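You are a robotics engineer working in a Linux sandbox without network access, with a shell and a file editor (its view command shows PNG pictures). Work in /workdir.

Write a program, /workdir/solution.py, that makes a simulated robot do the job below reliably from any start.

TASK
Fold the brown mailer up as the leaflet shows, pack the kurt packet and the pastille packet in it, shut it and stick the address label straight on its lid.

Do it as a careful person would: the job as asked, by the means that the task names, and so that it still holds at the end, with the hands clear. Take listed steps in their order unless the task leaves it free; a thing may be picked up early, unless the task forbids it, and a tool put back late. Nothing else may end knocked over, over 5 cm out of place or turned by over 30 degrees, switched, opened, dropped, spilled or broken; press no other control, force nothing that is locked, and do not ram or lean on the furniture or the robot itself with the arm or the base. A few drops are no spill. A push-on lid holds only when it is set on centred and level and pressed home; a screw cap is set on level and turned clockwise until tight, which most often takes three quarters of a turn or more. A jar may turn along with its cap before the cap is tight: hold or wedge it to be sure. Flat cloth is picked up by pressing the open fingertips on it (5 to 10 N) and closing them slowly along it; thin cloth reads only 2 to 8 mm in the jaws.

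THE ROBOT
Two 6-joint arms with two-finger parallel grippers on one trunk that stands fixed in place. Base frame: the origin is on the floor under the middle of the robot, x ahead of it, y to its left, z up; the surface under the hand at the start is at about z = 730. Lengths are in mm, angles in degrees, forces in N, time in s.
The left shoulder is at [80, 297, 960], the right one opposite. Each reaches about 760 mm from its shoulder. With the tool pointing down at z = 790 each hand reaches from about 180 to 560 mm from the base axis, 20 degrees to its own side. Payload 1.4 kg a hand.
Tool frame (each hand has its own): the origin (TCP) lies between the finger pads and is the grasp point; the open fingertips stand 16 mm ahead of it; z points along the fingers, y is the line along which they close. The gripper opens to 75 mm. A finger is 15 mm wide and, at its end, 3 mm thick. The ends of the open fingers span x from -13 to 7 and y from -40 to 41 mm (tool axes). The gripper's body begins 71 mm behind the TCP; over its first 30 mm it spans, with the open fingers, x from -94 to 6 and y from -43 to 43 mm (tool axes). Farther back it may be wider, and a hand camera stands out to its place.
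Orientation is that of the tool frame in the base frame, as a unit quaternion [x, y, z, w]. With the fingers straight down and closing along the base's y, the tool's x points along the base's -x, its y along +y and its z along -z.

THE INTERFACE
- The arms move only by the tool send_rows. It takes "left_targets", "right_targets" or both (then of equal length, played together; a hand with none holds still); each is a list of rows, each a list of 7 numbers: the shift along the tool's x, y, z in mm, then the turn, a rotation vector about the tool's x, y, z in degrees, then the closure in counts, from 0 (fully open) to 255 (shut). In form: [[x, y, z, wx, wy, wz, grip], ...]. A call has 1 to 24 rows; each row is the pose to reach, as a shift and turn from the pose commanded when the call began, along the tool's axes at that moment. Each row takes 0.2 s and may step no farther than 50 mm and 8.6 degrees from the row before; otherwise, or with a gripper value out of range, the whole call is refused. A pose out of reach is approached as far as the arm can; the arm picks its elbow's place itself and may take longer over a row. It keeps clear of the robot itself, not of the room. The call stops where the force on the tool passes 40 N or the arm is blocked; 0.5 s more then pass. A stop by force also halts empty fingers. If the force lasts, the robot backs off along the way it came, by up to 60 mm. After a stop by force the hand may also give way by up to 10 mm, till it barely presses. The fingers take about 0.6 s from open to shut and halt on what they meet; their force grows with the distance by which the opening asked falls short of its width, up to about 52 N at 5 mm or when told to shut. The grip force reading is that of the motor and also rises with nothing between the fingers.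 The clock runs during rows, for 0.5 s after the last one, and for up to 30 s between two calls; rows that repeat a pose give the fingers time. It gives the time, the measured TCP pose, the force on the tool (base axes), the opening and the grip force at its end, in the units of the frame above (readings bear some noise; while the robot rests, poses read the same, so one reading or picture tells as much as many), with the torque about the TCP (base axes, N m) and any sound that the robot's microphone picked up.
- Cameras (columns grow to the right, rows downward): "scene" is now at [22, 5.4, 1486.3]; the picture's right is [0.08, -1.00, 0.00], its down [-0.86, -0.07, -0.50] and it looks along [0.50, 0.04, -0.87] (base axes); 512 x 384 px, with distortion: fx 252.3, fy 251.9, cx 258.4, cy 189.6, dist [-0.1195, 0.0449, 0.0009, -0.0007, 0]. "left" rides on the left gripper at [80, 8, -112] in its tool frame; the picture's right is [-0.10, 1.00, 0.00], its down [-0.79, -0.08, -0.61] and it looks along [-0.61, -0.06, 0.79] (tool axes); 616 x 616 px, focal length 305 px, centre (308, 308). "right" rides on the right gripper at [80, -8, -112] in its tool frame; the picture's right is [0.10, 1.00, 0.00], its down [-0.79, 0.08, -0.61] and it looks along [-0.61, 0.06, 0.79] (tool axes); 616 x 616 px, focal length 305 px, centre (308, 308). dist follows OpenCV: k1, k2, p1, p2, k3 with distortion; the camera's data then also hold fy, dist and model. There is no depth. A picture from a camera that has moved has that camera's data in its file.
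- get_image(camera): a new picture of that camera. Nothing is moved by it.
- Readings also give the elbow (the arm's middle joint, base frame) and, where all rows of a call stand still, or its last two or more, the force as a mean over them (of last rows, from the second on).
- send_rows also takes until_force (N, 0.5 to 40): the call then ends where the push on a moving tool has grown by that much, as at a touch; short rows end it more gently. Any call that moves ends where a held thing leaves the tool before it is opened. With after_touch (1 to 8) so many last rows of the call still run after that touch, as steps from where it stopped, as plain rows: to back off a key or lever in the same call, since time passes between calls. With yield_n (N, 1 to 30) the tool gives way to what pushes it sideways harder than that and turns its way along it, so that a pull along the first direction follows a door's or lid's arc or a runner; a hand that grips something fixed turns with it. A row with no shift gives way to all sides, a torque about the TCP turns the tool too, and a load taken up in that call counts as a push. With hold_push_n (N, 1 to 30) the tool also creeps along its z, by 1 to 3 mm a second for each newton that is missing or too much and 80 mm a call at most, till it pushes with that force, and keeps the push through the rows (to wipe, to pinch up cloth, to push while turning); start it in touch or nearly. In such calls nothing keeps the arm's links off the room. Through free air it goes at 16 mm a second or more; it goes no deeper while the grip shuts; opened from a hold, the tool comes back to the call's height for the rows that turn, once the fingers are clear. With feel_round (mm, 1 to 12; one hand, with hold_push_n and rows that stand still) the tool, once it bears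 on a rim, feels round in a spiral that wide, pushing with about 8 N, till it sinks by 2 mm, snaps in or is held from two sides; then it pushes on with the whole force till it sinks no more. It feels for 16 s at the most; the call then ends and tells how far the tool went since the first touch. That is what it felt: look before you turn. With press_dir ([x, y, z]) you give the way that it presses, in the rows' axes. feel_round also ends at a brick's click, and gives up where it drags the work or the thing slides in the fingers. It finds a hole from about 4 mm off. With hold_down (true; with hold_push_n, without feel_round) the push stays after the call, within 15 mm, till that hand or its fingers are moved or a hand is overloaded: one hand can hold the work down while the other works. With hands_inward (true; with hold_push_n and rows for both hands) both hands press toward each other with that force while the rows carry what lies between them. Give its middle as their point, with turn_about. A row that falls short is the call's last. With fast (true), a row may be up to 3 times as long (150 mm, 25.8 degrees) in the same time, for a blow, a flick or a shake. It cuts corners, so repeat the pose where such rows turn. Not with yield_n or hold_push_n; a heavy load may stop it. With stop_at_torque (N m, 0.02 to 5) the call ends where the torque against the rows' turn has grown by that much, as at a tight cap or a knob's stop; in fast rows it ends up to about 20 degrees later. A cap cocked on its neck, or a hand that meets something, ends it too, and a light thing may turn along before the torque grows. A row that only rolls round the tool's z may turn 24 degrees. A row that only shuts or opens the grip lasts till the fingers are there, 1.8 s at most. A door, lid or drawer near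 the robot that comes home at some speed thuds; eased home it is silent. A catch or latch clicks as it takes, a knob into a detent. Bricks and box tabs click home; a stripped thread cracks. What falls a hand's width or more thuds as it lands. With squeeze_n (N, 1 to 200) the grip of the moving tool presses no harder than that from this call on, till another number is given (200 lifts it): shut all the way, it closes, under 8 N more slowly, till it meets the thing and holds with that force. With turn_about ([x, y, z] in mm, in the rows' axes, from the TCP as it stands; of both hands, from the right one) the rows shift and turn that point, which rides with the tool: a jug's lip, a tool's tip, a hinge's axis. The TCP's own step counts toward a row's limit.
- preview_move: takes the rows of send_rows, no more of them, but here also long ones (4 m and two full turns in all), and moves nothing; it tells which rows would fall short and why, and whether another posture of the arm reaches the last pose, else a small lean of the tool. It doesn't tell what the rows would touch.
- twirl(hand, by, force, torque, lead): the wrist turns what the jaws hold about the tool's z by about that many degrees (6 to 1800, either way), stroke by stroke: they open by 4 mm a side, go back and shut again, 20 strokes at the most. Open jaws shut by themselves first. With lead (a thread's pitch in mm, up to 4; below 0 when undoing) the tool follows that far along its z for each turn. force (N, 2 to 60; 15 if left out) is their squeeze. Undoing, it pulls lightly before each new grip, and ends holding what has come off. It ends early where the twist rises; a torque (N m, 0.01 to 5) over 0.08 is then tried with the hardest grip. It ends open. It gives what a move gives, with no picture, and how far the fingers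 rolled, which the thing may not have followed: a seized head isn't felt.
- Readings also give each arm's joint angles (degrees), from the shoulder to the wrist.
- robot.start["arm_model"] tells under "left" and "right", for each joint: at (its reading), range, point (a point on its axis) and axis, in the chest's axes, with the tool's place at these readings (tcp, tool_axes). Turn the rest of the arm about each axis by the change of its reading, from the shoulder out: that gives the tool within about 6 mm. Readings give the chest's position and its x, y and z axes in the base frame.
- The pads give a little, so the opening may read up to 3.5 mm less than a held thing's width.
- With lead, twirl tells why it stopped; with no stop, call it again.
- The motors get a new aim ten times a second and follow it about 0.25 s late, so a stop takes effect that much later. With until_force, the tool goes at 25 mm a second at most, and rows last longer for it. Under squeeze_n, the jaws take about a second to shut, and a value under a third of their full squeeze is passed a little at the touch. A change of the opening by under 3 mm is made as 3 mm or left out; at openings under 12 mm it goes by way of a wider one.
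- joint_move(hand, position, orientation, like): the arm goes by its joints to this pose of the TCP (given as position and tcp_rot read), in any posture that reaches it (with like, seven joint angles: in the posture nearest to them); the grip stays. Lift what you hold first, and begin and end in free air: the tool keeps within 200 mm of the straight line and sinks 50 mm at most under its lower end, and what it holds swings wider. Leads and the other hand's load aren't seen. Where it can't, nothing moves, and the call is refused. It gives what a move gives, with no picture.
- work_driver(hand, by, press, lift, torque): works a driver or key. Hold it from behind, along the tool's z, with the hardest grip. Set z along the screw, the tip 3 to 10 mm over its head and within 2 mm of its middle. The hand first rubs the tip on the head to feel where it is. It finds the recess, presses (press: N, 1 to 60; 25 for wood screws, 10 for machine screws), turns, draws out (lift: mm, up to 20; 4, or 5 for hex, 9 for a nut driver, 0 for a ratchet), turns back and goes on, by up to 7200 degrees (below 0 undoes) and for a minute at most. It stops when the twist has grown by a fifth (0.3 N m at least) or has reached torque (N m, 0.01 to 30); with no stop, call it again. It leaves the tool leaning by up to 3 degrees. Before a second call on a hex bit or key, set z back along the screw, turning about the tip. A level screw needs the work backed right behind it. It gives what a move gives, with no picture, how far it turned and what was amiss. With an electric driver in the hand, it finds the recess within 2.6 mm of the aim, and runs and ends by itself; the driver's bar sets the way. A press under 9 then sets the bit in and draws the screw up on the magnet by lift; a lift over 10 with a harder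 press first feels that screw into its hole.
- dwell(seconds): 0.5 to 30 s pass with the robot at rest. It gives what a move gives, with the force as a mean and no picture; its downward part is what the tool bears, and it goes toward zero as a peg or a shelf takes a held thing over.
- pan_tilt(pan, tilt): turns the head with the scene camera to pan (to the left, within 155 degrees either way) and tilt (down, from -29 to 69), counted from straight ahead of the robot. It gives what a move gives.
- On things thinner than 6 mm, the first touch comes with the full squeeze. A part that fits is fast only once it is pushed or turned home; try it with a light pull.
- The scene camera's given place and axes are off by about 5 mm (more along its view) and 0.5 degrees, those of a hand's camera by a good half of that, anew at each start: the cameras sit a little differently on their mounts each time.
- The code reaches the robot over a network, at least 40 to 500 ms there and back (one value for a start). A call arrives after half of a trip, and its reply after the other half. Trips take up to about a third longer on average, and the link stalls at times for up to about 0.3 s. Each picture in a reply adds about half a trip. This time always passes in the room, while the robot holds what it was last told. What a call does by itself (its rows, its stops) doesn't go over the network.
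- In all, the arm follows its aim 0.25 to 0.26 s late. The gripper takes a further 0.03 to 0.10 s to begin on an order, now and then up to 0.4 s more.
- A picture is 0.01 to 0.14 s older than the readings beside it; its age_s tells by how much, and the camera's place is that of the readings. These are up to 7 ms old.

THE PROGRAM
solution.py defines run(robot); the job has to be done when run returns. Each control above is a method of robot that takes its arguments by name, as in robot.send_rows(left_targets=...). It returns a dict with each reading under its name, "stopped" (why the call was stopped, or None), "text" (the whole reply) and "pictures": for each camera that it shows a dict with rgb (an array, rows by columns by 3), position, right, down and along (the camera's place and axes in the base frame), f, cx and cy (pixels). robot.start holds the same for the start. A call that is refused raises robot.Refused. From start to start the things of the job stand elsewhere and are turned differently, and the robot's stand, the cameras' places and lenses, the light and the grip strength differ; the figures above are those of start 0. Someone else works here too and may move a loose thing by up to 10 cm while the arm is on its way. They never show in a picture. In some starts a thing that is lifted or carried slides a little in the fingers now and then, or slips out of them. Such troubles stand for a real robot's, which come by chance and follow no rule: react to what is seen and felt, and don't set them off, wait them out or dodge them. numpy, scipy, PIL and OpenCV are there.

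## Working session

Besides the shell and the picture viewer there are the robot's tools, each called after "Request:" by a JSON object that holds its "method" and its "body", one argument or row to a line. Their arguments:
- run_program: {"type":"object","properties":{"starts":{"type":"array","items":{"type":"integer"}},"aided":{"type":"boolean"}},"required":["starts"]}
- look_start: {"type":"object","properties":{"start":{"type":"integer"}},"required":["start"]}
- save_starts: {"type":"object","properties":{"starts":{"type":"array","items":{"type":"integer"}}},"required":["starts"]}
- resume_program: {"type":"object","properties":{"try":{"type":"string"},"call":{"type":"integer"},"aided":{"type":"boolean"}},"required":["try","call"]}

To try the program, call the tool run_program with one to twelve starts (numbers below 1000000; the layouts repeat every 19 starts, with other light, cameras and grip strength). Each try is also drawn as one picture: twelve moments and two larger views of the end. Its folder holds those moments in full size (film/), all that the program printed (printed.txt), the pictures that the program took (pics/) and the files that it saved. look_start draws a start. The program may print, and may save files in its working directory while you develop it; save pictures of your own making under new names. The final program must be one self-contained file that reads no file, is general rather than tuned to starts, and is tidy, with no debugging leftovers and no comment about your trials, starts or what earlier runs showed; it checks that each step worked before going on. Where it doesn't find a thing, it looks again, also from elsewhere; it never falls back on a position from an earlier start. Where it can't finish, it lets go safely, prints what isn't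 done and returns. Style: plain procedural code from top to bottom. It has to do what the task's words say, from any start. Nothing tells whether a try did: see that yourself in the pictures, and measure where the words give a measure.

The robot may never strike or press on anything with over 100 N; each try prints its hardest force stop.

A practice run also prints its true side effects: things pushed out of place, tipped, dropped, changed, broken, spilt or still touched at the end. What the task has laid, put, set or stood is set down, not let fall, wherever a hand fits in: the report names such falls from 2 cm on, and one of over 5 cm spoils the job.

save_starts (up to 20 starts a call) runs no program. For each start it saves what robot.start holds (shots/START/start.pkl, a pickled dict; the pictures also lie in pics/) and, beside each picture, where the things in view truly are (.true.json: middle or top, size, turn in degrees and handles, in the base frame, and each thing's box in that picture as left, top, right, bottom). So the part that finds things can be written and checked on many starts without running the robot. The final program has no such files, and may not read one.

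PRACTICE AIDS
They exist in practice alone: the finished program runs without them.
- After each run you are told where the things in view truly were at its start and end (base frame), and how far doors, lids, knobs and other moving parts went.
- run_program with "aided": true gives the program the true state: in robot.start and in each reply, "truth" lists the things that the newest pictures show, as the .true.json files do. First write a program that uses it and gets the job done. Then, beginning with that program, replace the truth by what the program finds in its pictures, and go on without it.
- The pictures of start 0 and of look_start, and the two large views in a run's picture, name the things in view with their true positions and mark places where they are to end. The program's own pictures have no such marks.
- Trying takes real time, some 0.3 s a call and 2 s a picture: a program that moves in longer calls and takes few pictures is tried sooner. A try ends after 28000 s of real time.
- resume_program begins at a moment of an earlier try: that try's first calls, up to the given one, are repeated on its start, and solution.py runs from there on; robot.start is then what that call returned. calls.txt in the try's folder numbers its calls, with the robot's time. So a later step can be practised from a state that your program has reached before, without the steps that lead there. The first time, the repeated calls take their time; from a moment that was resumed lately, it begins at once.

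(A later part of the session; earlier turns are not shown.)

```bash
cd /workdir; cat src/a_arm.py src/b_model.py
```

```text
"""Folds the brown mailer, packs the two packets, shuts it and sticks the label on its lid."""
from types import SimpleNamespace

import cv2
import numpy as np
from scipy.ndimage import map_coordinates
from scipy.optimize import least_squares
from scipy.spatial import cKDTree
from scipy.spatial.transform import Rotation as Rot

S = SimpleNamespace()  # what the program knows of the robot and the room
TABLE = 730.0
UP = np.array([0.0, 0.0, 1.0])


class GiveUp(Exception):
    """A step could not be done."""


class Stopped(GiveUp):
    """The robot ended a move by itself."""


# ---------------------------------------------------------------- geometry

def vec(*v):
    return np.array(v, float)


def unit(v):
    return np.asarray(v, float) / np.linalg.norm(v)


def sin(a):
    return np.sin(np.radians(a))


def cos(a):
    return np.cos(np.radians(a))


def wrap(a, period=360.0):
    return (a + period / 2) % period - period / 2


def rx(a):
    c, s = cos(a), sin(a)
    return np.array([[1, 0, 0], [0, c, -s], [0, s, c]])


def ry(a):
    c, s = cos(a), sin(a)
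    return np.array([[c, 0, s], [0, 1, 0], [-s, 0, c]])


def rz(a):
    c, s = cos(a), sin(a)
    return np.array([[c, -s, 0], [s, c, 0], [0, 0, 1]])


def turn(rotvec):
    return Rot.from_rotvec(np.array(rotvec, float), degrees=True).as_matrix()


def turn_of(R):
    return Rot.from_matrix(R).as_rotvec(degrees=True)


def pose(p, R):
    T = np.eye(4)
    T[:3, :3], T[:3, 3] = R, p
    return T


def inverse(T):
    return pose(-T[:3, :3].T @ T[:3, 3], T[:3, :3].T)


def apply(T, P):
    return np.asarray(P, float) @ T[:3, :3].T + T[:3, 3]


def nudge(x, pivot=(0, 0, 0)):
    """A small turn x[:3] about the pivot, then a shift x[3:]."""
    R = turn(x[:3])
    return pose(pivot - R @ pivot + x[3:6], R)


def tool(z, y):
    """The tool's axes with the fingers along z, closing as nearly along y as can be."""
    z = unit(z)
    y = unit(y - z * (z @ y))
    return np.column_stack([np.cross(y, z), y, z])


def robust_fit(residuals, x, scales, plain):
    """Gauss-Newton steps that discount misses beyond each scale in turn, but for the last few, plain, ones."""
    for scale in scales:
        r = residuals(x)
        J = np.column_stack([(residuals(x + d) - r) / 0.01 for d in 0.01 * np.eye(len(x))])
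        step = np.zeros(len(x))
        for _ in range(6):
            weight = 1 / (1 + ((r + J @ step) / scale) ** 2)
            weight[len(r) - plain:] = 1
            step = -np.linalg.solve((J.T * weight) @ J + 1e-9 * np.eye(len(x)), (J.T * weight) @ r)
        x = x + step
    return x


DOWN = tool([0, 0, -1], [0, 1, 0])


# ---------------------------------------------------------------- the arms

SIDE = {'left': 1.0, 'right': -1.0}
OTHER = {'left': 'right', 'right': 'left'}
Q_LOW, Q_HIGH = vec(-148, -88, 22, -88, 2, -118), vec(173, 118, 175, 88, 178, 118)
UPPER_ARM, FOREARM, ELBOW_SET, WRIST = 264.0, 245.0, 60.0, 74.0
HAND = vec(44.2, 0, 166.4)
PLAY = vec(0.35, 1.28, 1.02, 0.95, 0.95, 0.85)  # degrees by which friction holds a joint back
SAG = vec(0, 0.17, 0.22, 0, 0.15, 0)
STIFFNESS = vec(80, 80, 80, 10, 10, 10)  # N m per radian
FLEX = vec(0.08, 0.08, 0.08, 0.02, 0.02, 0.02)  # the gears give by this much more, unseen by the readings
DROOP = 0.00056  # degrees for each kg mm
TIP, PALM = vec(4.5, 0, 16), vec(6, 0, -71)


def shoulder(h):
    return vec(60, 300 * SIDE[h], 960)


def chain(h, q):
    """The tool's pose as the robot reckons it, and a point on and the direction of each axis."""
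    s = SIDE[h]
    R1 = rz(-s * q[0])
    R2 = R1 @ ry(q[1])
    R3 = R2 @ ry(q[2])
    R4 = R3 @ ry(q[3])
    R5 = R4 @ rx(-s * (q[4] - 90))
    R6 = R5 @ rz(-s * q[5])
    P = np.cumsum([shoulder(h), R1[:, 0] * 20, R2[:, 2] * UPPER_ARM, R3 @ [-ELBOW_SET, 0, FOREARM],
                   R4[:, 2] * WRIST, np.zeros(3)], axis=0)
    axes = np.array([-s * UP, R1[:, 1], R1[:, 1], R1[:, 1], -s * R4[:, 0], -s * R5[:, 2]])
    return pose(P[5] + R6 @ HAND, R6), P, axes


def plain_joints(h, T):
    """The joint angles that give this pose by the robot's own reckoning."""
    s, R = SIDE[h], T[:3, :3]
    w = T[:3, 3] - R @ HAND - shoulder(h)
    heading = np.degrees(np.arctan2(w[1], w[0]))
    M = rz(-heading) @ R
    side = -np.degrees(np.arcsin(np.clip(M[1, 2], -1, 1)))
    pitch = np.degrees(np.arctan2(M[0, 2], M[2, 2])) % 360
    N = (ry(pitch) @ rx(side)).T @ M
    roll = np.degrees(np.arctan2(N[1, 0], N[0, 0]))
    r, z = np.hypot(w[0], w[1]) - 20 - WRIST * sin(pitch), w[2] - WRIST * cos(pitch)
    fore = np.hypot(FOREARM, ELBOW_SET)
    bend = np.arccos(np.clip((r * r + z * z - UPPER_ARM ** 2 - fore ** 2) / (2 * UPPER_ARM * fore), -1, 1))
    q2 = np.degrees(np.arctan2(r, z) - np.arctan2(fore * np.sin(bend), UPPER_ARM + fore * np.cos(bend)))
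    q3 = np.degrees(bend + np.arctan2(ELBOW_SET, FOREARM))
    return vec(-s * heading, q2, q3, pitch - q2 - q3, 90 - s * side, -s * roll)


def droop(q):
    """Degrees by which the arm's own weight bends its gears."""
    elbow = UPPER_ARM * sin(q[1])
    wrist = FOREARM * sin(q[1] + q[2]) - ELBOW_SET * cos(q[1] + q[2])
    beyond = 2.1 * wrist + 145 * sin(q[1] + q[2] + q[3])
    return DROOP * vec(0, 3.3 * elbow + beyond, beyond, 0, 0, 0)


def tool_pose(h, q, err=None):
    """Where the tool truly is at these readings; err holds the joints' and the mount's errors."""
    err = S.err[h] if err is None else err
    return nudge(err[6:12], shoulder(h)) @ chain(h, q + droop(q) + err[:6])[0]


def joints_for(h, p, R, point=TIP):
    """The readings at which that point of the tool truly is at p, with the axes R."""
    err = S.err[h]
    q = plain_joints(h, inverse(nudge(err[6:12], shoulder(h))) @ pose(p - R @ point, R)) - err[:6]
    return q - droop(q - droop(q))


def joint_margin(q):
    return min((q - Q_LOW).min(), (Q_HIGH - q).min())


def joints(h):
    return np.delete(np.array(S.last[h + '_joint angles'], float), 2)


def give(h, arm):
    """Degrees by which each motor has to lead so that the tool bears the wanted force."""
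    T, P, axes = chain(h, arm.aim + S.err[h][:6])
    return np.degrees(np.cross(axes, apply(T, arm.point) - P) @ arm.force / 1000 / STIFFNESS)


def true_joints(h):
    return joints(h) - FLEX * give(h, S.arm[h])


def where(h, point=None):
    return apply(tool_pose(h, true_joints(h)), S.arm[h].point if point is None else point)


def width(h):
    return S.last[h + '_gripper_width']


def counts(opening):
    return int(np.clip(round(255 * (1 - opening / 75)), 0, 255))


def balls(h, q, opening):
    """Balls (x, y, z, radius) that stand for the fingers (the first six), the hand and the forearm."""
    T, P, _ = chain(h, q + droop(q) + S.err[h][:6])
    y = opening / 2
    hand = [(x, s * (y + dy), z, r) for x, dy, z, r in ((4, 1, 13, 3), (-5, 3, -8, 11), (-16, 4, -35, 18)) for s in (1, -1)]
    hand += [(x, 25 * s, -82, 21) for x in (-15, -73) for s in (1, -1)]
    hand += [(-44, 0, -115, 35), (-44, 0, -165, 35), (20, 0, -118, 14), (50, 0, -118, 14), (80, 0, -116, 24)]
    hand = np.array(hand, float)
    arm = [P[4], P[3]] + [P[2] + (P[3] - P[2]) * t for t in (0, 0.25, 0.5, 0.75)]
    middles = apply(nudge(S.err[h][6:12], shoulder(h)), np.vstack([apply(T, hand[:, :3]), arm]))
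    return np.column_stack([middles, np.r_[hand[:, 3], [38] * len(arm)]])


def gap_to_block(B, low, high):
    return (np.linalg.norm(np.maximum(np.maximum(low - B[:, :3], B[:, :3] - high), 0), axis=1) - B[:, 3]).min()


def gap_to_stand(h, B):
    column = gap_to_block(B[:-5], shoulder(h) - (0, 0, 100), shoulder(h) + (0, 0, 40)) - 55
    return min(column, gap_to_block(B, vec(-300, -400, 805), vec(168, 400, 897)))


def gap_between(A, B):
    return (np.linalg.norm(A[:, None, :3] - B[None, :, :3], axis=2) - A[:, None, 3] - B[None, :, 3]).min()


def room(h, p, R, opening=0.0, point=TIP, others=None):
    """Millimetres to spare in this pose: to the joints' ends, the robot's stand, the table, other balls."""
    q = joints_for(h, p, R, point)
    B = balls(h, q, opening)
    spare = [4 * (joint_margin(q) - 3), gap_to_stand(h, B) - 20, 2 * ((B[6:, 2] - B[6:, 3]).min() - TABLE - 8)]
    low = B[B[:, 2] - B[:, 3] < TABLE + 82]
    spare += list(on_map(S.clear, low) - low[:, 3])
    return min(spare if others is None else spare + [gap_between(B, others) - 15])


def lean(heading, angle, roll=0.0):
    """A tool whose top leans by angle toward heading; at roll 0 the camera is on that side too."""
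    return rz(heading + 180) @ ry(-angle) @ rz(roll) @ DOWN


def take_readings_as_aim(h):
    arm = S.arm[h]
    arm.aim, arm.lead, arm.trim, arm.force = joints(h), np.zeros(6), np.zeros(6), np.zeros(3)
    arm.sent = chain(h, arm.aim)[0]


def way(p, R, force=(0, 0, 0), opening=None, point=None, step=30.0, swing=6.0, hold=0):
    """A place for a point of the tool, the force to bear there, and mm and degrees a row."""
    return SimpleNamespace(p=np.array(p, float), R=R, force=np.array(force, float), opening=opening,
                           point=point, step=step, swing=swing, hold=hold)


def plan_rows(h, ways):
    """Aims that lead the soft joints by their friction and by the give under the force."""
    arm, rows = SimpleNamespace(**vars(S.arm[h])), []
    for w in ways:
        arm.point = arm.point if w.point is None else np.array(w.point, float)
        arm.opening = arm.opening if w.opening is None else w.opening
        T = tool_pose(h, arm.aim)
        p0, R0, force0 = apply(T, arm.point), T[:3, :3], arm.force
        swing = turn_of(R0.T @ w.R)
        n = max(1, int(np.ceil(max(np.linalg.norm(w.p - p0) / w.step, np.linalg.norm(swing) / w.swing) - 1e-3)))
        for t in np.minimum(np.arange(1, n + w.hold + 1) / n, 1):
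            q = joints_for(h, p0 + (w.p - p0) * t, R0 @ turn(swing * t), arm.point)
            if joint_margin(q) < 0:
                say('beyond reach', h, w.p, q)
            arm.lead = np.clip(arm.lead + 6 * (q - arm.aim), -PLAY, PLAY)
            arm.aim, arm.force = q, force0 + (w.force - force0) * t
            arm.sent = chain(h, np.clip(q + arm.lead + arm.trim - SAG + (1 + FLEX) * give(h, arm), Q_LOW, Q_HIGH))[0]
            rows.append(SimpleNamespace(**vars(arm)))
    return rows


def go(ways, **options):
    """Moves the hands named in ways together; False if the robot stopped on the way."""
    plans = {h: plan_rows(h, w if isinstance(w, list) else [w]) for h, w in ways.items()}
    longest = 3 if options.get('fast') else 1
    rows = [{h: S.arm[h] for h in plans}]
    for i in range(max(map(len, plans.values()))):
        before, after = rows[-1], {h: plan[min(i, len(plan) - 1)] for h, plan in plans.items()}
        steps = {h: inverse(before[h].sent) @ after[h].sent for h in plans}
        parts = max(max(np.linalg.norm(D[:3, 3]) / 49, np.linalg.norm(turn_of(D[:3, :3])) / 8.4) for D in steps.values())
        parts = max(1, int(np.ceil(parts / longest)))
        for t in np.arange(1, parts + 1) / parts:
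            rows.append({h: SimpleNamespace(**vars(after[h])) for h in plans})
            for h, D in steps.items():
                rows[-1][h].sent = before[h].sent @ pose(D[:3, 3] * t, turn(turn_of(D[:3, :3]) * t))
    for i in range(1, len(rows), 24):
        part, targets = rows[i:i + 24], {}
        for h in plans:
            steps = [inverse(S.arm[h].sent) @ row[h].sent for row in part]
            targets[h + '_targets'] = [D[:3, 3].tolist() + turn_of(D[:3, :3]).tolist() + [counts(row[h].opening)]
                                       for D, row in zip(steps, part)]
        heard(S.robot.send_rows(**targets, **options))
        S.arm.update(part[-1])
        if S.last['stopped']:
            for h in plans:
                take_readings_as_aim(h)
                S.unsure.add(h)
            return False
    return True


def stay(h, **changes):
    """A way that keeps the hand's present aim."""
    arm = S.arm[h]
    T = tool_pose(h, arm.aim)
    return way(apply(T, arm.point), T[:3, :3], **{'force': arm.force, **changes})


def route(h, p, R, opening=None, point=TIP, over=0.0):
    """Long rows through free air: up to the height over, across with each joint turning the short way, down to p."""
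    T = tool_pose(h, S.arm[h].aim)
    start, end = (np.r_[v[:2], max(v[2], over)] for v in (apply(T, point), np.array(p, float)))
    q0, q1 = joints_for(h, start, T[:3, :3], point), joints_for(h, end, R, point)
    swing = np.linalg.norm(turn_of(T[:3, :3].T @ R))
    n = 1 + int(np.ceil(max(np.linalg.norm(end - start) / 70, abs(q1 - q0).max() / 15, swing / 14)))
    ways = [way(start, T[:3, :3], point=point, step=45)] if over > apply(T, point)[2] + 1 else []
    for t in np.interp(np.arange(1, n + 1), [0, 1, n - 1, n], [0, 0.5, n - 1.5, n - 1]) / (n - 1) if n > 2 else (0.5, 1):
        ways.append(way(start + (end - start) * t, tool_pose(h, q0 + (q1 - q0) * t)[:3, :3], opening=opening, point=point,
                        step=120, swing=22))
    return ways + [way(p, R, step=35)]


def fly(routes):
    """Takes hands along routes; one of two waits for the other where they would come too close."""
    if len(routes) == 2:
        bodies = {h: [balls(h, arm.aim, arm.opening) for arm in [S.arm[h]] + plan_rows(h, routes[h])] for h in SIDE}

        def gap(choice):
            late, wait = choice
            A, B = bodies[late][:1] * wait + bodies[late], bodies[OTHER[late]]
            return min(30, *(gap_between(A[min(i, len(A) - 1)], B[min(i, len(B) - 1)]) for i in range(1, max(len(A), len(B))))) - wait / 2

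        late, wait = max(((h, wait) for wait in (0, 2, 4, 7, 11) for h in SIDE), key=gap)
        routes = {**routes, late: [stay(late)] * wait + routes[late]}
    if not go(routes, fast=True):
        raise Stopped('an arm met something on its way')


def settle(*hands, within=1.2):
    """Corrects each joint by its reading till hands that touch nothing are at their aims."""
    for _ in range(3):
        off = [h for h in hands if np.linalg.norm(where(h) - stay(h).p) > within]
        for h in off:
            arm = S.arm[h]
            miss = arm.aim - joints(h)
            miss[abs(miss) < 0.14] = 0
            short = miss * arm.lead > 0.95 * abs(miss) * PLAY
            arm.trim = arm.trim + np.clip(miss, -1, 1) * short
            arm.lead = np.where(miss == 0, arm.lead, np.sign(miss) * PLAY)
        if off:
            go({h: stay(h, hold=1) for h in off})


def anchor(h):
    """After a stop, makes the robot's commanded pose known again; the hand must be in free air."""
    arm = S.arm[h]
    T = chain(h, arm.aim)[0]
    heard(S.robot.joint_move(hand=h, position=T[:3, 3].tolist(), orientation=Rot.from_matrix(T[:3, :3]).as_quat().tolist(),
                             like=np.insert(arm.aim, 2, 0).tolist()))
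    arm.sent, arm.lead, arm.trim = T, np.zeros(6), np.zeros(6)
    S.unsure.discard(h)


def heard(reply):
    S.last = reply
    S.clicks += reply['text'].count('click')
    note(reply)


def begin(robot):
    S.robot, S.last, S.unsure, S.clicks = robot, robot.start, set(), 0
    S.err = {'left': np.zeros(18), 'right': np.zeros(18), 'scene': np.zeros(6)}
    S.mount = {h: inverse(pose(S.last[h + '_position'], Rot.from_quat(S.last[h + '_tcp_rot']).as_matrix()))
               @ given_pose(S.last['pictures'][h]) for h in SIDE if 'pictures' in S.last and h in S.last['pictures']}
    S.arm = {h: SimpleNamespace(point=TIP, opening=75.0) for h in SIDE}
    for h in SIDE:
        take_readings_as_aim(h)


# ---------------------------------------------------------------- the mailer's shape
# Its own axes: x to its right, y from the front wall to the lid, origin under the base's middle.

def arc(x, y, radius, start, end, n):
    return [(x + radius * cos(a), y + radius * sin(a)) for a in np.linspace(start, end, n)]


def blank_panels():
    """For each panel: its parent, a point of its crease, the way it points and its outline when flat."""
    panels = {
        'base': (None, (0, 0), (0, 0), [(-98, -64), (98, -64), (98, 64), (-98, 64)]),
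        'front': ('base', (0, -64), (0, -1),
                  [(-95, -64), (-95, -126.3)] + arc(0, -126.3, 11, 180, 0, 5) + [(95, -126.3), (95, -64)]),
        'back': ('base', (0, 64), (0, 1), [(-95, 64), (95, 64), (95, 127), (-95, 127)]),
        'lid': ('back', (0, 127), (0, 1), [(-87, 127), (87, 127), (87, 251.6), (-87, 251.6)]),
        'tuck': ('lid', (0, 251.6), (0, 1),
                 [(-83.3, 251.6), (83.3, 251.6)] + arc(61.3, 286, 22, 0, 90, 4) + arc(-61.3, 286, 22, 90, 180, 4))}
    ear = [(95, 66.5), (152, 67.5), (155.3, 70.5), (155.3, 109), (132, 122.5), (95, 125)]
    wing = [(87, 129), (97, 131), (105, 134.5), (113, 140), (122, 149), (131, 163), (141.3, 181), (141.3, 225.5), (87, 245)]
    inner = [(168.2, -61), (229.3, -58.5), (229.3, -44), (231.5, -43), (231.5, -24.5), (229.3, -23.5)]
    inner += [(x, -y) for x, y in reversed(inner)]
    for side, s in ACROSS.items():
        for name, parent, crease, outline in (
                ('front ear', 'front', 95, [(x, -y) for x, y in ear]), ('back ear', 'back', 95, ear),
                ('wing', 'lid', 87, wing),
                ('outer', 'base', 98.2, [(98.2, -65.3), (161.2, -65.3), (161.2, 65.3), (98.2, 65.3)]),
                ('top', side + ' outer', 161.2, [(161.2, -61.5), (168.2, -61.5), (168.2, 61.5), (161.2, 61.5)]),
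                ('inner', side + ' top', 168.2, inner)):
            panels[side + ' ' + name] = (parent, (s * crease, 0), (s, 0), [(s * x, y) for x, y in outline])
    return {name: SimpleNamespace(parent=parent, crease=vec(*crease, CARD / 2), out=vec(*out, 0), outline=np.array(outline, float))
            for name, (parent, crease, out, outline) in panels.items()}


ACROSS = {'left': -1.0, 'right': 1.0}
CARD = 3.0
PANELS = blank_panels()
PLACE = ('x', 'y', 'yaw')


def frames(box):
    """For each panel, the pose that takes its flat points to where they are in the room."""
    poses = {'base': pose([box['x'], box['y'], TABLE], rz(box['yaw']))}
    for name, panel in PANELS.items():
        if panel.parent:
            R = ry(-panel.out[0] * box[name]) if panel.out[0] else rx(panel.out[1] * box[name])
            poses[name] = poses[panel.parent] @ pose(panel.crease - R @ panel.crease, R)
    return poses


def on_panel(name, p, **angles):
    return apply(frames({**S.box, **angles})[name], p)


def at(x, y, z):
    return on_panel('base', (x, y, z))


def along(x, y, z):
    return rz(S.box['yaw']) @ vec(x, y, z)


def outline_points():
    """Points along each panel's outline: the panel's number, the point, the outline's direction."""
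    rows = []
    for k, panel in enumerate(PANELS.values()):
        for a, b in zip(panel.outline, np.roll(panel.outline, -1, 0)):
            length = np.linalg.norm(b - a)
            if length > 6:
                rows += [(k, *(a + (b - a) * t / length), *((b - a) / length))
                         for t in np.linspace(3, length - 3, max(1, int(length / 5)))]
    rows = np.array(rows)
    return rows[:, 0].astype(int), np.insert(rows[:, 1:3], 2, 0, axis=1), np.insert(rows[:, 3:5], 2, 0, axis=1)


EDGE_PANEL, EDGE_POINT, EDGE_WAY = outline_points()
SLABS = [np.array([np.insert(p.outline, 2, z, axis=1) for z in (0, CARD)]) for p in PANELS.values()]


def placed(box, panel, P):
    """Flat points, each with its panel's number, taken to the room."""
    T = np.array(list(frames(box).values()))[panel]
    return np.einsum('nij,nj->ni', T[:, :3, :3], P) + T[:, :3, 3]
```

```bash
cd /workdir; cat src/f_drag.py src/dev.py
```

```text
# ---------------------------------------------------------------- making room and bringing the blank into place

def look(spread, cameras=('scene', 'left', 'right')):
    """Brings the mailer's state up to date; spread tells what may have changed, and by how much."""
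    views = [take_view(name) for name in cameras]
    S.box, doubt, share = fit_mailer(views, S.box, spread)
    seen(views, spread, doubt, share)
    return share


def slanted(out, outward, backward=15.0):
    """A tool that closes along the level direction out and leans that way, and toward the robot, as does its camera."""
    ahead = np.cross(out, UP) * np.sign(out[1])
    return turn(np.cross(UP, out) * outward) @ turn(np.cross(ahead, UP) * backward) @ tool(-UP, np.cross(UP, ahead))


def touching(p, R):
    """Where the middle of the shut fingertips is when their lowest corner rests at the height of p."""
    return p - UP * min(R[2] @ (x, y, 17) for x in (-9, 7) for y in (-3, 3)) + UP * (R[2] @ TIP)


def own_side(h):
    return vec(0, SIDE[h], 0)


def pressing_tool(h, p):
    """A tool for pressing on p that leans to its own side, where it grips best, and as far back as the reach needs."""
    ahead = p[0] - shoulder(h)[0]
    return slanted(own_side(h), np.interp(SIDE[h] * p[1], (200, 330), (40, 20)), np.interp(ahead, (220, 330, 420, 540), (0, 15, 15, 35)))


def drag(tracks, load, over=TABLE + 110):
    """Presses shut fingertips on the first point of each track and draws what is under them along it."""
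    fly({h: route(h, P[0] + 22 * UP, pressing_tool(h, P[0]), opening=0, over=over) for h, P in tracks.items()})
    ways = {}
    for h, P in tracks.items():
        first, last = pressing_tool(h, P[0]), pressing_tool(h, P[-1])
        ways[h] = pin(P[0], first, load)
        P = np.array([touching(p, pressing_tool(h, p)) for p in P])
        ways[h] += [way(p, pressing_tool(h, p), load * (0.4 * (p - before) / max(4, np.linalg.norm(p - before)) - UP), step=50, swing=9)
                    for before, p in zip(P, P[1:])]
        ways[h] += [way(P[-1], last, ways[h][-1].force, hold=1), way(P[-1], last, -load / 3 * UP), way(P[-1], last), way(P[-1] + 15 * UP, last), way(P[-1] + 95 * UP, last, step=45, hold=2)]
    move(ways)


def move(ways, **options):
    if not go(ways, **options):
        raise Stopped('an arm met something')


def recover():
    """Takes both hands up into free air after a stop."""
    for _ in range(3):
        if go({h: way(stay(h).p + max(20, TABLE + 130 - stay(h).p[2]) * UP, stay(h).R, step=25) for h in SIDE}):
            break
    for h in list(S.unsure):
        anchor(h)


def eased(length, step):
    """Shares of a way, row by row, that begin and end gently."""
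    n = max(2, int(np.ceil(length / step)) + 1)
    return np.interp(np.arange(n + 1), [0, 1, n - 1, n], [0, 0.5, n - 1.5, n - 1]) / (n - 1) if n > 2 else vec(0, 0.5, 1)


def outline(box, extra=()):
    """Points round the mailer in its own axes, with extra ones for the hands."""
    P = placed({**box, 'x': 0, 'y': 0, 'yaw': 0}, EDGE_PANEL[::5], EDGE_POINT[::5])[:, :2]
    return np.vstack([P, *extra])


def laid(P, places):
    """These points of the mailer in the room, for each place (x, y, yaw)."""
    x, y, yaw = np.moveaxis(np.asarray(places, float)[..., None], -2, 0)
    return np.stack([x + P[:, 0] * cos(yaw) - P[:, 1] * sin(yaw), y + P[:, 0] * sin(yaw) + P[:, 1] * cos(yaw)], -1)


def crowding(P, places):
    return (np.maximum(0, 25 - on_map(S.clear, laid(P, places)).min(-1)) / 5) ** 2


def best_place(P, wish, slack):
    """The place nearest to the wish at which these points of the mailer are clear of the feeder and the leaflet."""
    places = np.array(np.meshgrid(*[np.linspace(-2.5, 2.5, n) * s + w for n, s, w in zip((11, 21, 5), slack, wish)])).reshape(3, -1).T
    places = places[places[:, 0] > S.front + 105]
    return places[(crowding(P, places) + (((places - wish) / (np.array(slack) + 1e-6)) ** 2).sum(1)).argmin()]


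def best_path(P, start, goal, share=1.0):
    """Places from start to goal, turning either way and bowed out so that the mailer touches nothing."""
    t, middle, paths, costs = np.linspace(0, share, 25)[:, None], P.mean(0)[None], [], []
    a, b = laid(middle, start), laid(middle, goal)
    short = wrap(goal[2] - start[2])
    for swing in (short, short - 360 * np.sign(short)):
        yaw = start[2] + swing * t
        for bow in np.mgrid[-100:101:20, -100:101:20].reshape(2, -1).T:
            line = a + (b - a) * t + bow * np.sin(np.pi * t)
            path = np.hstack([line - laid(middle, np.hstack([0 * line, yaw]))[:, 0], yaw])
            paths.append(path)
            costs.append(crowding(P, path).max() + crowding(P, path).mean() + (bow ** 2).sum() / 3000 + abs(swing) / 15
                         + (max(0, S.front + 80 - line[:, 0].min()) / 10) ** 2)
    return paths[np.argmin(costs)]


def best_stroke(path):
    """Tracks for two fingertips on the blank that take it as far along the path as the arms allow."""
    spots = np.array([(x, y) for x in range(-180, 181, 20) for y in range(-80, 261, 20)
                      if abs(x) < 50 or abs(y) < 30 or (abs(x) < 110 and abs(y) < 90)], float)
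    for n in range(len(path), 2, -1):
        P = laid(spots, path[:n])
        length = np.linalg.norm(np.diff(P, axis=0), axis=2).sum(0)
        spare = {h: np.minimum.reduce([590 - r, r - 260, 2 * (P[..., 0] - max(S.front + 20, 250)), 0 * r + 4 * (190 - length)]).min(0)
                 for h in SIDE for r in [np.linalg.norm(P - shoulder(h)[:2], axis=2)]}
        apart = P[::3, :, None] - P[::3, None]
        span = np.linalg.norm(apart[0], axis=2)
        score = np.minimum.reduce([np.minimum(spare['left'][:, None], spare['right']) / 2, span - 200,
                                   np.minimum(apart[..., 1].min(0), P[-1, :, None, 1] - P[-1, :, 1]) - 130])
        for k in np.argsort(-score, axis=None)[:12]:
            if score.flat[k] < 0:
                break
            tracks = {h: np.insert(P[:, i], 2, TABLE + CARD, axis=1) for h, i in zip(SIDE, np.unravel_index(k, score.shape))}
            if all(room_for_both({h: (T[i], pressing_tool(h, T[i])) for h, T in tracks.items()}) > 0 for i in (0, n // 2, n - 1)):
                t = eased(max(np.linalg.norm(np.diff(T, axis=0), axis=1).sum() for T in tracks.values()), 22) * (n - 1)
                return {h: np.column_stack([np.interp(t, np.arange(n), c) for c in T.T]) for h, T in tracks.items()}, path[round(0.87 * (n - 1))]
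    raise GiveUp('the mailer lies out of reach')


def room_for_both(poses):
    bodies = {h: balls(h, joints_for(h, p, R), 0) for h, (p, R) in poses.items()}
    return min(room(h, p, R, others=bodies[OTHER[h]]) for h, (p, R) in poses.items())


def place_of(box):
    return vec(*(box[n] for n in PLACE))


def is_at(goal):
    miss = place_of(S.box) - goal
    return np.hypot(*miss[:2]) < 20 and abs(wrap(miss[2])) < 7


def drag_blank(goal):
    for _ in range(12):
        if is_at(goal):
            return
        tracks, reached = best_stroke(best_path(outline(S.box), place_of(S.box), goal, 1.12))
        try:
            drag(tracks, 6)
        except Stopped:
            recover()
        S.box.update(zip(PLACE, reached));say('stroke to', reached)
        if look({'x': 20, 'y': 20, 'yaw': 10}) < 0.6:
            fly({h: rest(h) for h in SIDE})
            S.box = find_blank(take_view('scene')) or S.box;say('found anew',place_of(S.box))
    raise GiveUp('the blank would not slide into place')


def plan_places():
    """Where the mailer is to lie for its front and back, and for the rest; and the points that it sweeps on its way."""
    flat = outline(S.box)
    walled = outline({**S.box, 'front': 75, 'back': 75})
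    S.first_place = best_place(outline(S.box, [(x, -215) for x in (-10, 50, 110)]), (410, -15, -4), (20, 50, 6))
    hand = np.array([(x, y) for x in (250, 310) for y in (-140, -80, -20, 40)])
    S.place_for = {'right': best_place(np.vstack([walled, hand]), (430, 50, -90), (8, 60, 0)),
                   'left': best_place(np.minimum(np.vstack([walled, hand]), (200, 400)), (430, -35, -90), (8, 50, 0))}
    paths = [(flat, best_path(flat, place_of(S.box), S.first_place)), (walled, best_path(walled, S.first_place, S.place_for['right']))]
    hands = [laid(np.array([(-30, 350), (30, 350)]), S.first_place), laid(np.array([(-275, -30), (-275, 30)]), S.place_for['left'])]
    return np.vstack([laid(P, path).reshape(-1, 2) for P, path in paths] + hands)


def parking_spot(name, swept, ahead=0):
    """The nearest free spot to the left to which the packet can be slid in a straight line."""
    start, other = S.things[name].top[:2], S.things[PACKETS[1 - PACKETS.index(name)]].top[:2]
    spots = np.vstack([start, np.mgrid[220:560:10, 200:560:10].reshape(2, -1).T])
    lines = start + np.linspace(0.15, 1, 12)[:, None, None] * (spots - start)
    blank = laid(outline(S.box), place_of(S.box))
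    reach = np.linalg.norm(spots - shoulder('left')[:2], axis=1)
    lacks = [80 - cKDTree(swept).query(spots)[0], 65 - on_map(S.bare, spots), 125 - np.linalg.norm(spots - other, axis=1),
             reach - 490, 230 - reach, ahead - spots[:, 0], (95 - np.linalg.norm(lines - other, axis=2).min(0)) / 2,
             (55 - cKDTree(blank).query(lines)[0].min(0)) / 2, 50 - on_map(S.clear, lines).min(0)]
    cost = np.sum(np.maximum(0, lacks) ** 2, 0) / 10 + np.linalg.norm(spots - start, axis=1) / 10
    cost[0] -= 10
    return spots[cost.argmin()], cost.min()


def seek(name, h, floor=TABLE):
    """Looks for a thing with a hand's camera where it was last seen, then with the head, then from elsewhere."""
    for attempt in range(4):
        last = S.things.get(name)
        if attempt % 2 and floor == TABLE:
            fly({h: rest(h)})
            S.things[name] = find_thing(take_view('scene'), name) or last
            continue
        aim = vec(430, 330 * SIDE[h], TABLE) if last is None else last.top
        hover(h, aim + (attempt * 20, -attempt * 15 * SIDE[h], 0), 130 + 40 * attempt)
        found = find_thing(take_view(h), name, floor, near=None if last is None else last.top)
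        if found:
            S.things[name] = found
            return found
    raise GiveUp('the %s was not found' % name)


def hover(h, p, height):
    """Brings a hand's camera to look down on p."""
    away = (p - shoulder(h))[:2]
    heading, reach = np.degrees(np.arctan2(away[1], away[0])), np.linalg.norm(away)
    tip = shoulder(h) + np.clip(reach + 35, 290, 450) * vec(cos(heading), sin(heading), 0)
    R = lean(heading + 180, np.interp(reach, (300, 430, 650), (-5, 2, 18)))
    tip[2] = p[2] + height - 40
    fly({h: route(h, tip, R, opening=75, over=TABLE + 110) + [way(tip, R, hold=1)]})


def park_packets(swept):
    """Slides the packets out of the mailer's way and into good reach."""
    for _ in range(6):
        spots = {name: parking_spot(name, swept) for name in PACKETS}
        moves = [name for name in PACKETS if np.linalg.norm(spots[name][0] - S.things[name].top[:2]) > 12]
        if not moves:
            return
        name = min(moves, key=lambda name: spots[name][1])
        seek(name, 'left')
        shove(name, parking_spot(name, swept)[0])


def shove(name, spot):
    start = S.things[name].top
    goal = np.r_[spot, start[2]];say('park', name, start, goal)
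    drag({'left': start + eased(np.linalg.norm(goal - start), 25)[:, None] * (goal - start)}, 5)
    S.things[name].top = goal
    seek(name, 'left')


def get_ready():
    view = find_and_calibrate()
    S.things = {name: find_thing(view, name) for name in LOOKS}
    for name in LOOKS:
        if S.things[name] is None:
            seek(name, 'left' if name in PACKETS else 'right')
    survey(view)
    swept = plan_places();say('places', S.first_place, S.place_for)
    fly({'right': route('right', (330, -260, 930), DOWN)})
    park_packets(swept)
    drag_blank(S.first_place)

# ---- development helpers
import os,re,pickle,time
np.set_printoptions(precision=1,suppress=True,linewidth=220)
def say(*a):
    open('log.txt','a').write(' '.join(str(x) for x in a)+'\n')
def note(r):
    extra=[l for l in r['text'].split('\n') if l.strip() and not l.startswith(('time_s','left_','right_','chest','head','stops so','left joints allow','right joints allow'))]
    if extra: say('  TEXT',r['time_s'],[e[:230] for e in extra])
    if r.get('sound') or r.get('sounds'): say('  SOUND',r.get('sound'),r.get('sounds'))
    if 'truth' in r: S.truth=r['truth']
    if 'out of reach' in r['text']: raise GiveUp('short')
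def start_no():
    m=re.search(r'start(\d+)',os.getcwd());return int(m.group(1)) if m else None
def truth(): return {t['name'].replace('brown mailer ',''):t for t in getattr(S,'truth',None) or S.robot.start.get('truth',[])}
def snap(c):
    r=S.robot.get_image(camera=c)
    if 'truth' in r: S.truth=r['truth']
    return r['pictures'][c]
def M(*p): return apply(S.M,p)
def Md(*d): return S.M[:3,:3]@np.array(d,float)
def true_frame():
    m=truth()['brown mailer'];S.M=pose([m['centre'][0],m['centre'][1],730],rz(m['yaw']))
SHORT={'front wall':'F','back wall':'B','lid':'lid','tuck flap':'tuck'}
for _s in('left','right'):
    for _a,_b in(('front ear','fe'),('back ear','be'),('outer wall','o'),('wall top','t'),('inner wall','i'),('lid wing','w')): SHORT[_s+' '+_a]=_b+_s[0].upper()
def angles(): return {SHORT.get(k,k):round(v['now']) for k,v in truth().items() if abs(v.get('now',0))>1}
def rep(h,tag=''):
    m=truth().get('brown mailer',{})
    say(tag,h[0],'t',S.last['time_s'],'at',apply(inverse(S.M),where(h)),'dq',true_joints(h)-S.arm[h].aim,'F',S.M[:3,:3].T@S.last[h+'_ft_force'],'w',width(h),m.get('centre'),m.get('yaw'),m.get('tilt'),str(angles()).replace("'",''))
def checkpoint(name):
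    d={k:v for k,v in vars(S).items() if k not in('robot','views')}
    pickle.dump(d,open(f'/workdir/ck/{start_no()}_{S.last["time_s"]:.1f}.pkl','wb'));say('CHECKPOINT',name,S.last['time_s'])
def restore(robot):
    import glob
    t=robot.start['time_s']
    if t<0.5: return False
    fs=glob.glob(f'/workdir/ck/{start_no()}_*.pkl');f=min(fs,key=lambda f:(round(abs(float(f.rsplit('_',1)[1][:-4])-t),1),-os.path.getmtime(f)))
    vars(S).update(pickle.load(open(f,'rb')));S.robot=robot;say('RESTORED',f,t);return True
LONG={'front wall':'front','back wall':'back','lid':'lid','tuck flap':'tuck'}
for _s in('left','right'):
    for _a,_b in(('front ear','front ear'),('back ear','back ear'),('outer wall','outer'),('wall top','top'),('inner wall','inner'),('lid wing','wing')): LONG[_s+' '+_a]=_s+' '+_b
def true_box():
    t=truth();b=dict(getattr(S,'box',None) or flat_blank(0,0,0));m=t.get('brown mailer')
    if m: b.update(x=m['centre'][0],y=m['centre'][1],yaw=m['yaw'])
    b.update({LONG[k]:v['now'] for k,v in t.items() if k in LONG});return b
def draw_fit(view,box,camera=None,size=400):
    camera=camera_pose(view) if camera is None else camera;im=view.rgb.copy();k=3 if view.name=='scene' else 1
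    if hasattr(view,'kind'): im[view.kind==0]=im[view.kind==0]//2+[0,0,70]
    e=find_edges(view,camera,box,3) if hasattr(view,'kind') else None
    im=cv2.resize(im,None,fx=k,fy=k,interpolation=cv2.INTER_CUBIC)
    for T,slab in zip(frames(box).values(),SLABS): cv2.polylines(im,[np.rint(((pixels(view,camera,apply(T,slab.mean(0)))+.5)*k-.5).clip(-4000,4000)).astype(np.int32)],True,(255,255,0),1)
    if e:
        for p in e.uv: cv2.circle(im,tuple(np.rint((p+.5)*k-.5).astype(int).tolist()),2,(0,255,0),-1)
    if k==3:
        u,v=((pixels(view,camera,vec(box['x']+30,box['y'],760)))*3).astype(int);u=np.clip(u,308,1228);v=np.clip(v,308,844);im=im[v-308:v+308,u-308:u+308]
    else: im=im[::-1,::-1]
    return cv2.resize(im,(size,size),interpolation=cv2.INTER_AREA)
def sheet(ims,path,cols=4):
    ims=list(ims)+[ims[0]*0]*(-len(ims)%cols);cv2.imwrite(path,np.vstack([np.hstack(ims[i:i+cols]) for i in range(0,len(ims),cols)])[...,::-1])
def seen(views,spread,doubt,share):
    t=true_box();S.nlook=getattr(S,'nlook',0)+1
    say('  LOOK',S.nlook,'t%.0f'%S.last['time_s'],'share %.2f'%share,' '.join('%s %.0f±%.1f(%.0f)'%(n,S.box[n],doubt[n],t[n]) for n in spread))
    sheet([draw_fit(v,S.box) for v in views],'look%02d.jpg'%S.nlook,len(views))
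    pickle.dump(([SimpleNamespace(**{k:x for k,x in vars(v).items() if k not in('red','light','kind')}) for v in views],S.err,S.mount,S.box,t,spread),open('look%02d.pkl'%S.nlook,'wb'))
_move=move
def rel(h): return apply(inverse(frames(S.box)['base']),where(h))
def brief(tag=''):
    m=truth().get('brown mailer',{});B=inverse(frames(S.box)['base'])
    if getattr(S,'slip',0) and m:
        TB=inverse(frames(true_box())['base']);say('    ',tag,*['%s on%s off%s F%s'%(h[0],apply(TB,where(h)).round().astype(int),(where(h)-stay(h).p).round().astype(int),np.round(S.last[h+'_ft_force']).astype(int)) for h in S.moved],m['centre'],m['yaw']);return
    say('   ',tag,'t%.1f'%S.last['time_s'],*['%s aim%s off%s w%.0f'%(h[0],apply(B,stay(h).p).round().astype(int),(B[:3,:3]@(where(h)-stay(h).p)).round().astype(int),width(h))+(' f%s'%(B[:3,:3]@S.last[h+'_ft_force']).round().astype(int) if getattr(S,'forces',0) else '') for h in S.moved[:1]],'box',apply(B,m.get('centre',[0,0,0])).round().astype(int),'%.0f'%wrap(m.get('yaw',0)-S.box['yaw']),' '.join('%s%d'%(k,v) for k,v in sorted(angles().items()) if not getattr(S,'only',None) or re.search(S.only,k)))
def move(ways,**o):
    k=getattr(S,'trace',0);S.moved=list(ways)
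    if not k or o.get('until_force'): return _move(ways,**o)
    ways={h:[SimpleNamespace(**{**vars(w),'hold':0}) for w in(W if isinstance(W,list) else[W]) for _ in range(w.hold+1)] for h,W in ways.items()}
    for i in range(0,max(map(len,ways.values())),k):
        try: _move({h:W[i:i+k] for h,W in ways.items() if W[i:i+k]},**o)
        finally: both('') if getattr(S,'both',0) else brief('row%d'%(i+k))
def get_picture(name): return snap(name)

def card_points(box):
    out=[];names=[]
    for (n,p),T in zip(PANELS.items(),frames(box).values()):
        lo,hi=p.outline.min(0),p.outline.max(0);g=np.mgrid[lo[0]:hi[0]:4,lo[1]:hi[1]:4].reshape(2,-1).T
        g=np.array([q for q in g if cv2.pointPolygonTest(p.outline.astype(np.float32),tuple(map(float,q)),False)>=0])
        out.append(apply(T,np.insert(g,2,1.5,axis=1)));names+=[n]*len(g)
    return np.vstack(out),names
def graze(routes,tag,least=6,first=0):
    if not hasattr(S,'box'): return
    P,names=card_points(S.box);tree=cKDTree(P);bodies={}
    for h,W in routes.items():
        worst=(99,);prev=S.arm[h]
        for i,arm in enumerate(plan_rows(h,W if isinstance(W,list) else [W])):
            for t in(.5,1):
                B=balls(h,prev.aim+(arm.aim-prev.aim)*t,arm.opening)[first:];d,k=tree.query(B[:,:3]);d=d-B[:,3];j=d.argmin()
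                g=gap_to_stand(h,balls(h,prev.aim+(arm.aim-prev.aim)*t,arm.opening))-8
                if g<worst[0]: worst=(round(g),'row',i,'stand')
                if d[j]<worst[0]: worst=(round(d[j]),'row',i,'ball',int(j+first),names[k[j]])
            prev=arm
        if worst[0]<least: say('  GRAZE',tag,'t%.0f'%S.last['time_s'],h,*worst)
if 'mock' in os.getcwd():
    _fly=fly;_go=go
    def fly(routes): graze(routes,'fly');_fly(routes)
    def go(ways,**o):
        if not o.get('fast'): graze(ways,'move',4,6)
        r=_go(ways,**o);g=gap_between(*[balls(h,S.arm[h].aim,S.arm[h].opening) for h in SIDE])
        if g<15: say('  GRAZE arms t%.0f'%S.last['time_s'],round(g),*[rel(h).round() for h in SIDE])
        return r

def fine(h,tag):
    b=true_box();B=inverse(frames(b)['base']);tip=apply(B@frames(b)[h+' inner'],(ACROSS[h]*231.5,33,1.5));z=B[:3,:3]@tool_pose(h,true_joints(h))[:3,2]
    say('    ',tag,h[0],'t%.1f'%S.last['time_s'],'o%.1f t%.1f i%.1f F%.1f B%.1f'%tuple(b[n] for n in(h+' outer',h+' top',h+' inner','front','back')),'tab x%.1f z%.1f'%(abs(tip[0]),tip[2]),'tip',apply(B,where(h)).round().astype(int),'tilt %.0f'%np.degrees(np.arcsin(z[0]*ACROSS[h])),'w%.1f g%.0f'%(width(h),S.last[h+'_gripper_force']),'boxtilt',truth().get('brown mailer',{}).get('tilt'))
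def both(tag):
    b=true_box();B=inverse(frames(b)['base'])
    say('    ',tag,'t%.1f'%S.last['time_s'],'B%.1f lid%.1f tuck%.1f wL%.1f wR%.1f'%tuple(b[n] for n in('back','lid','tuck','left wing','right wing')),'box',place_of(b),truth().get('brown mailer',{}).get('centre',[0]*3)[2],truth().get('brown mailer',{}).get('tilt'),*['%s%s off%s rot%s f%s'%(h[0],apply(B,where(h)).round().astype(int),(B[:3,:3]@(where(h)-stay(h).p)).round().astype(int),(B[:3,:3]@turn_of(tool_pose(h,true_joints(h))[:3,:3]@stay(h).R.T)).round().astype(int),(B[:3,:3]@S.last[h+'_ft_force']).round().astype(int)) for h in S.moved])
```

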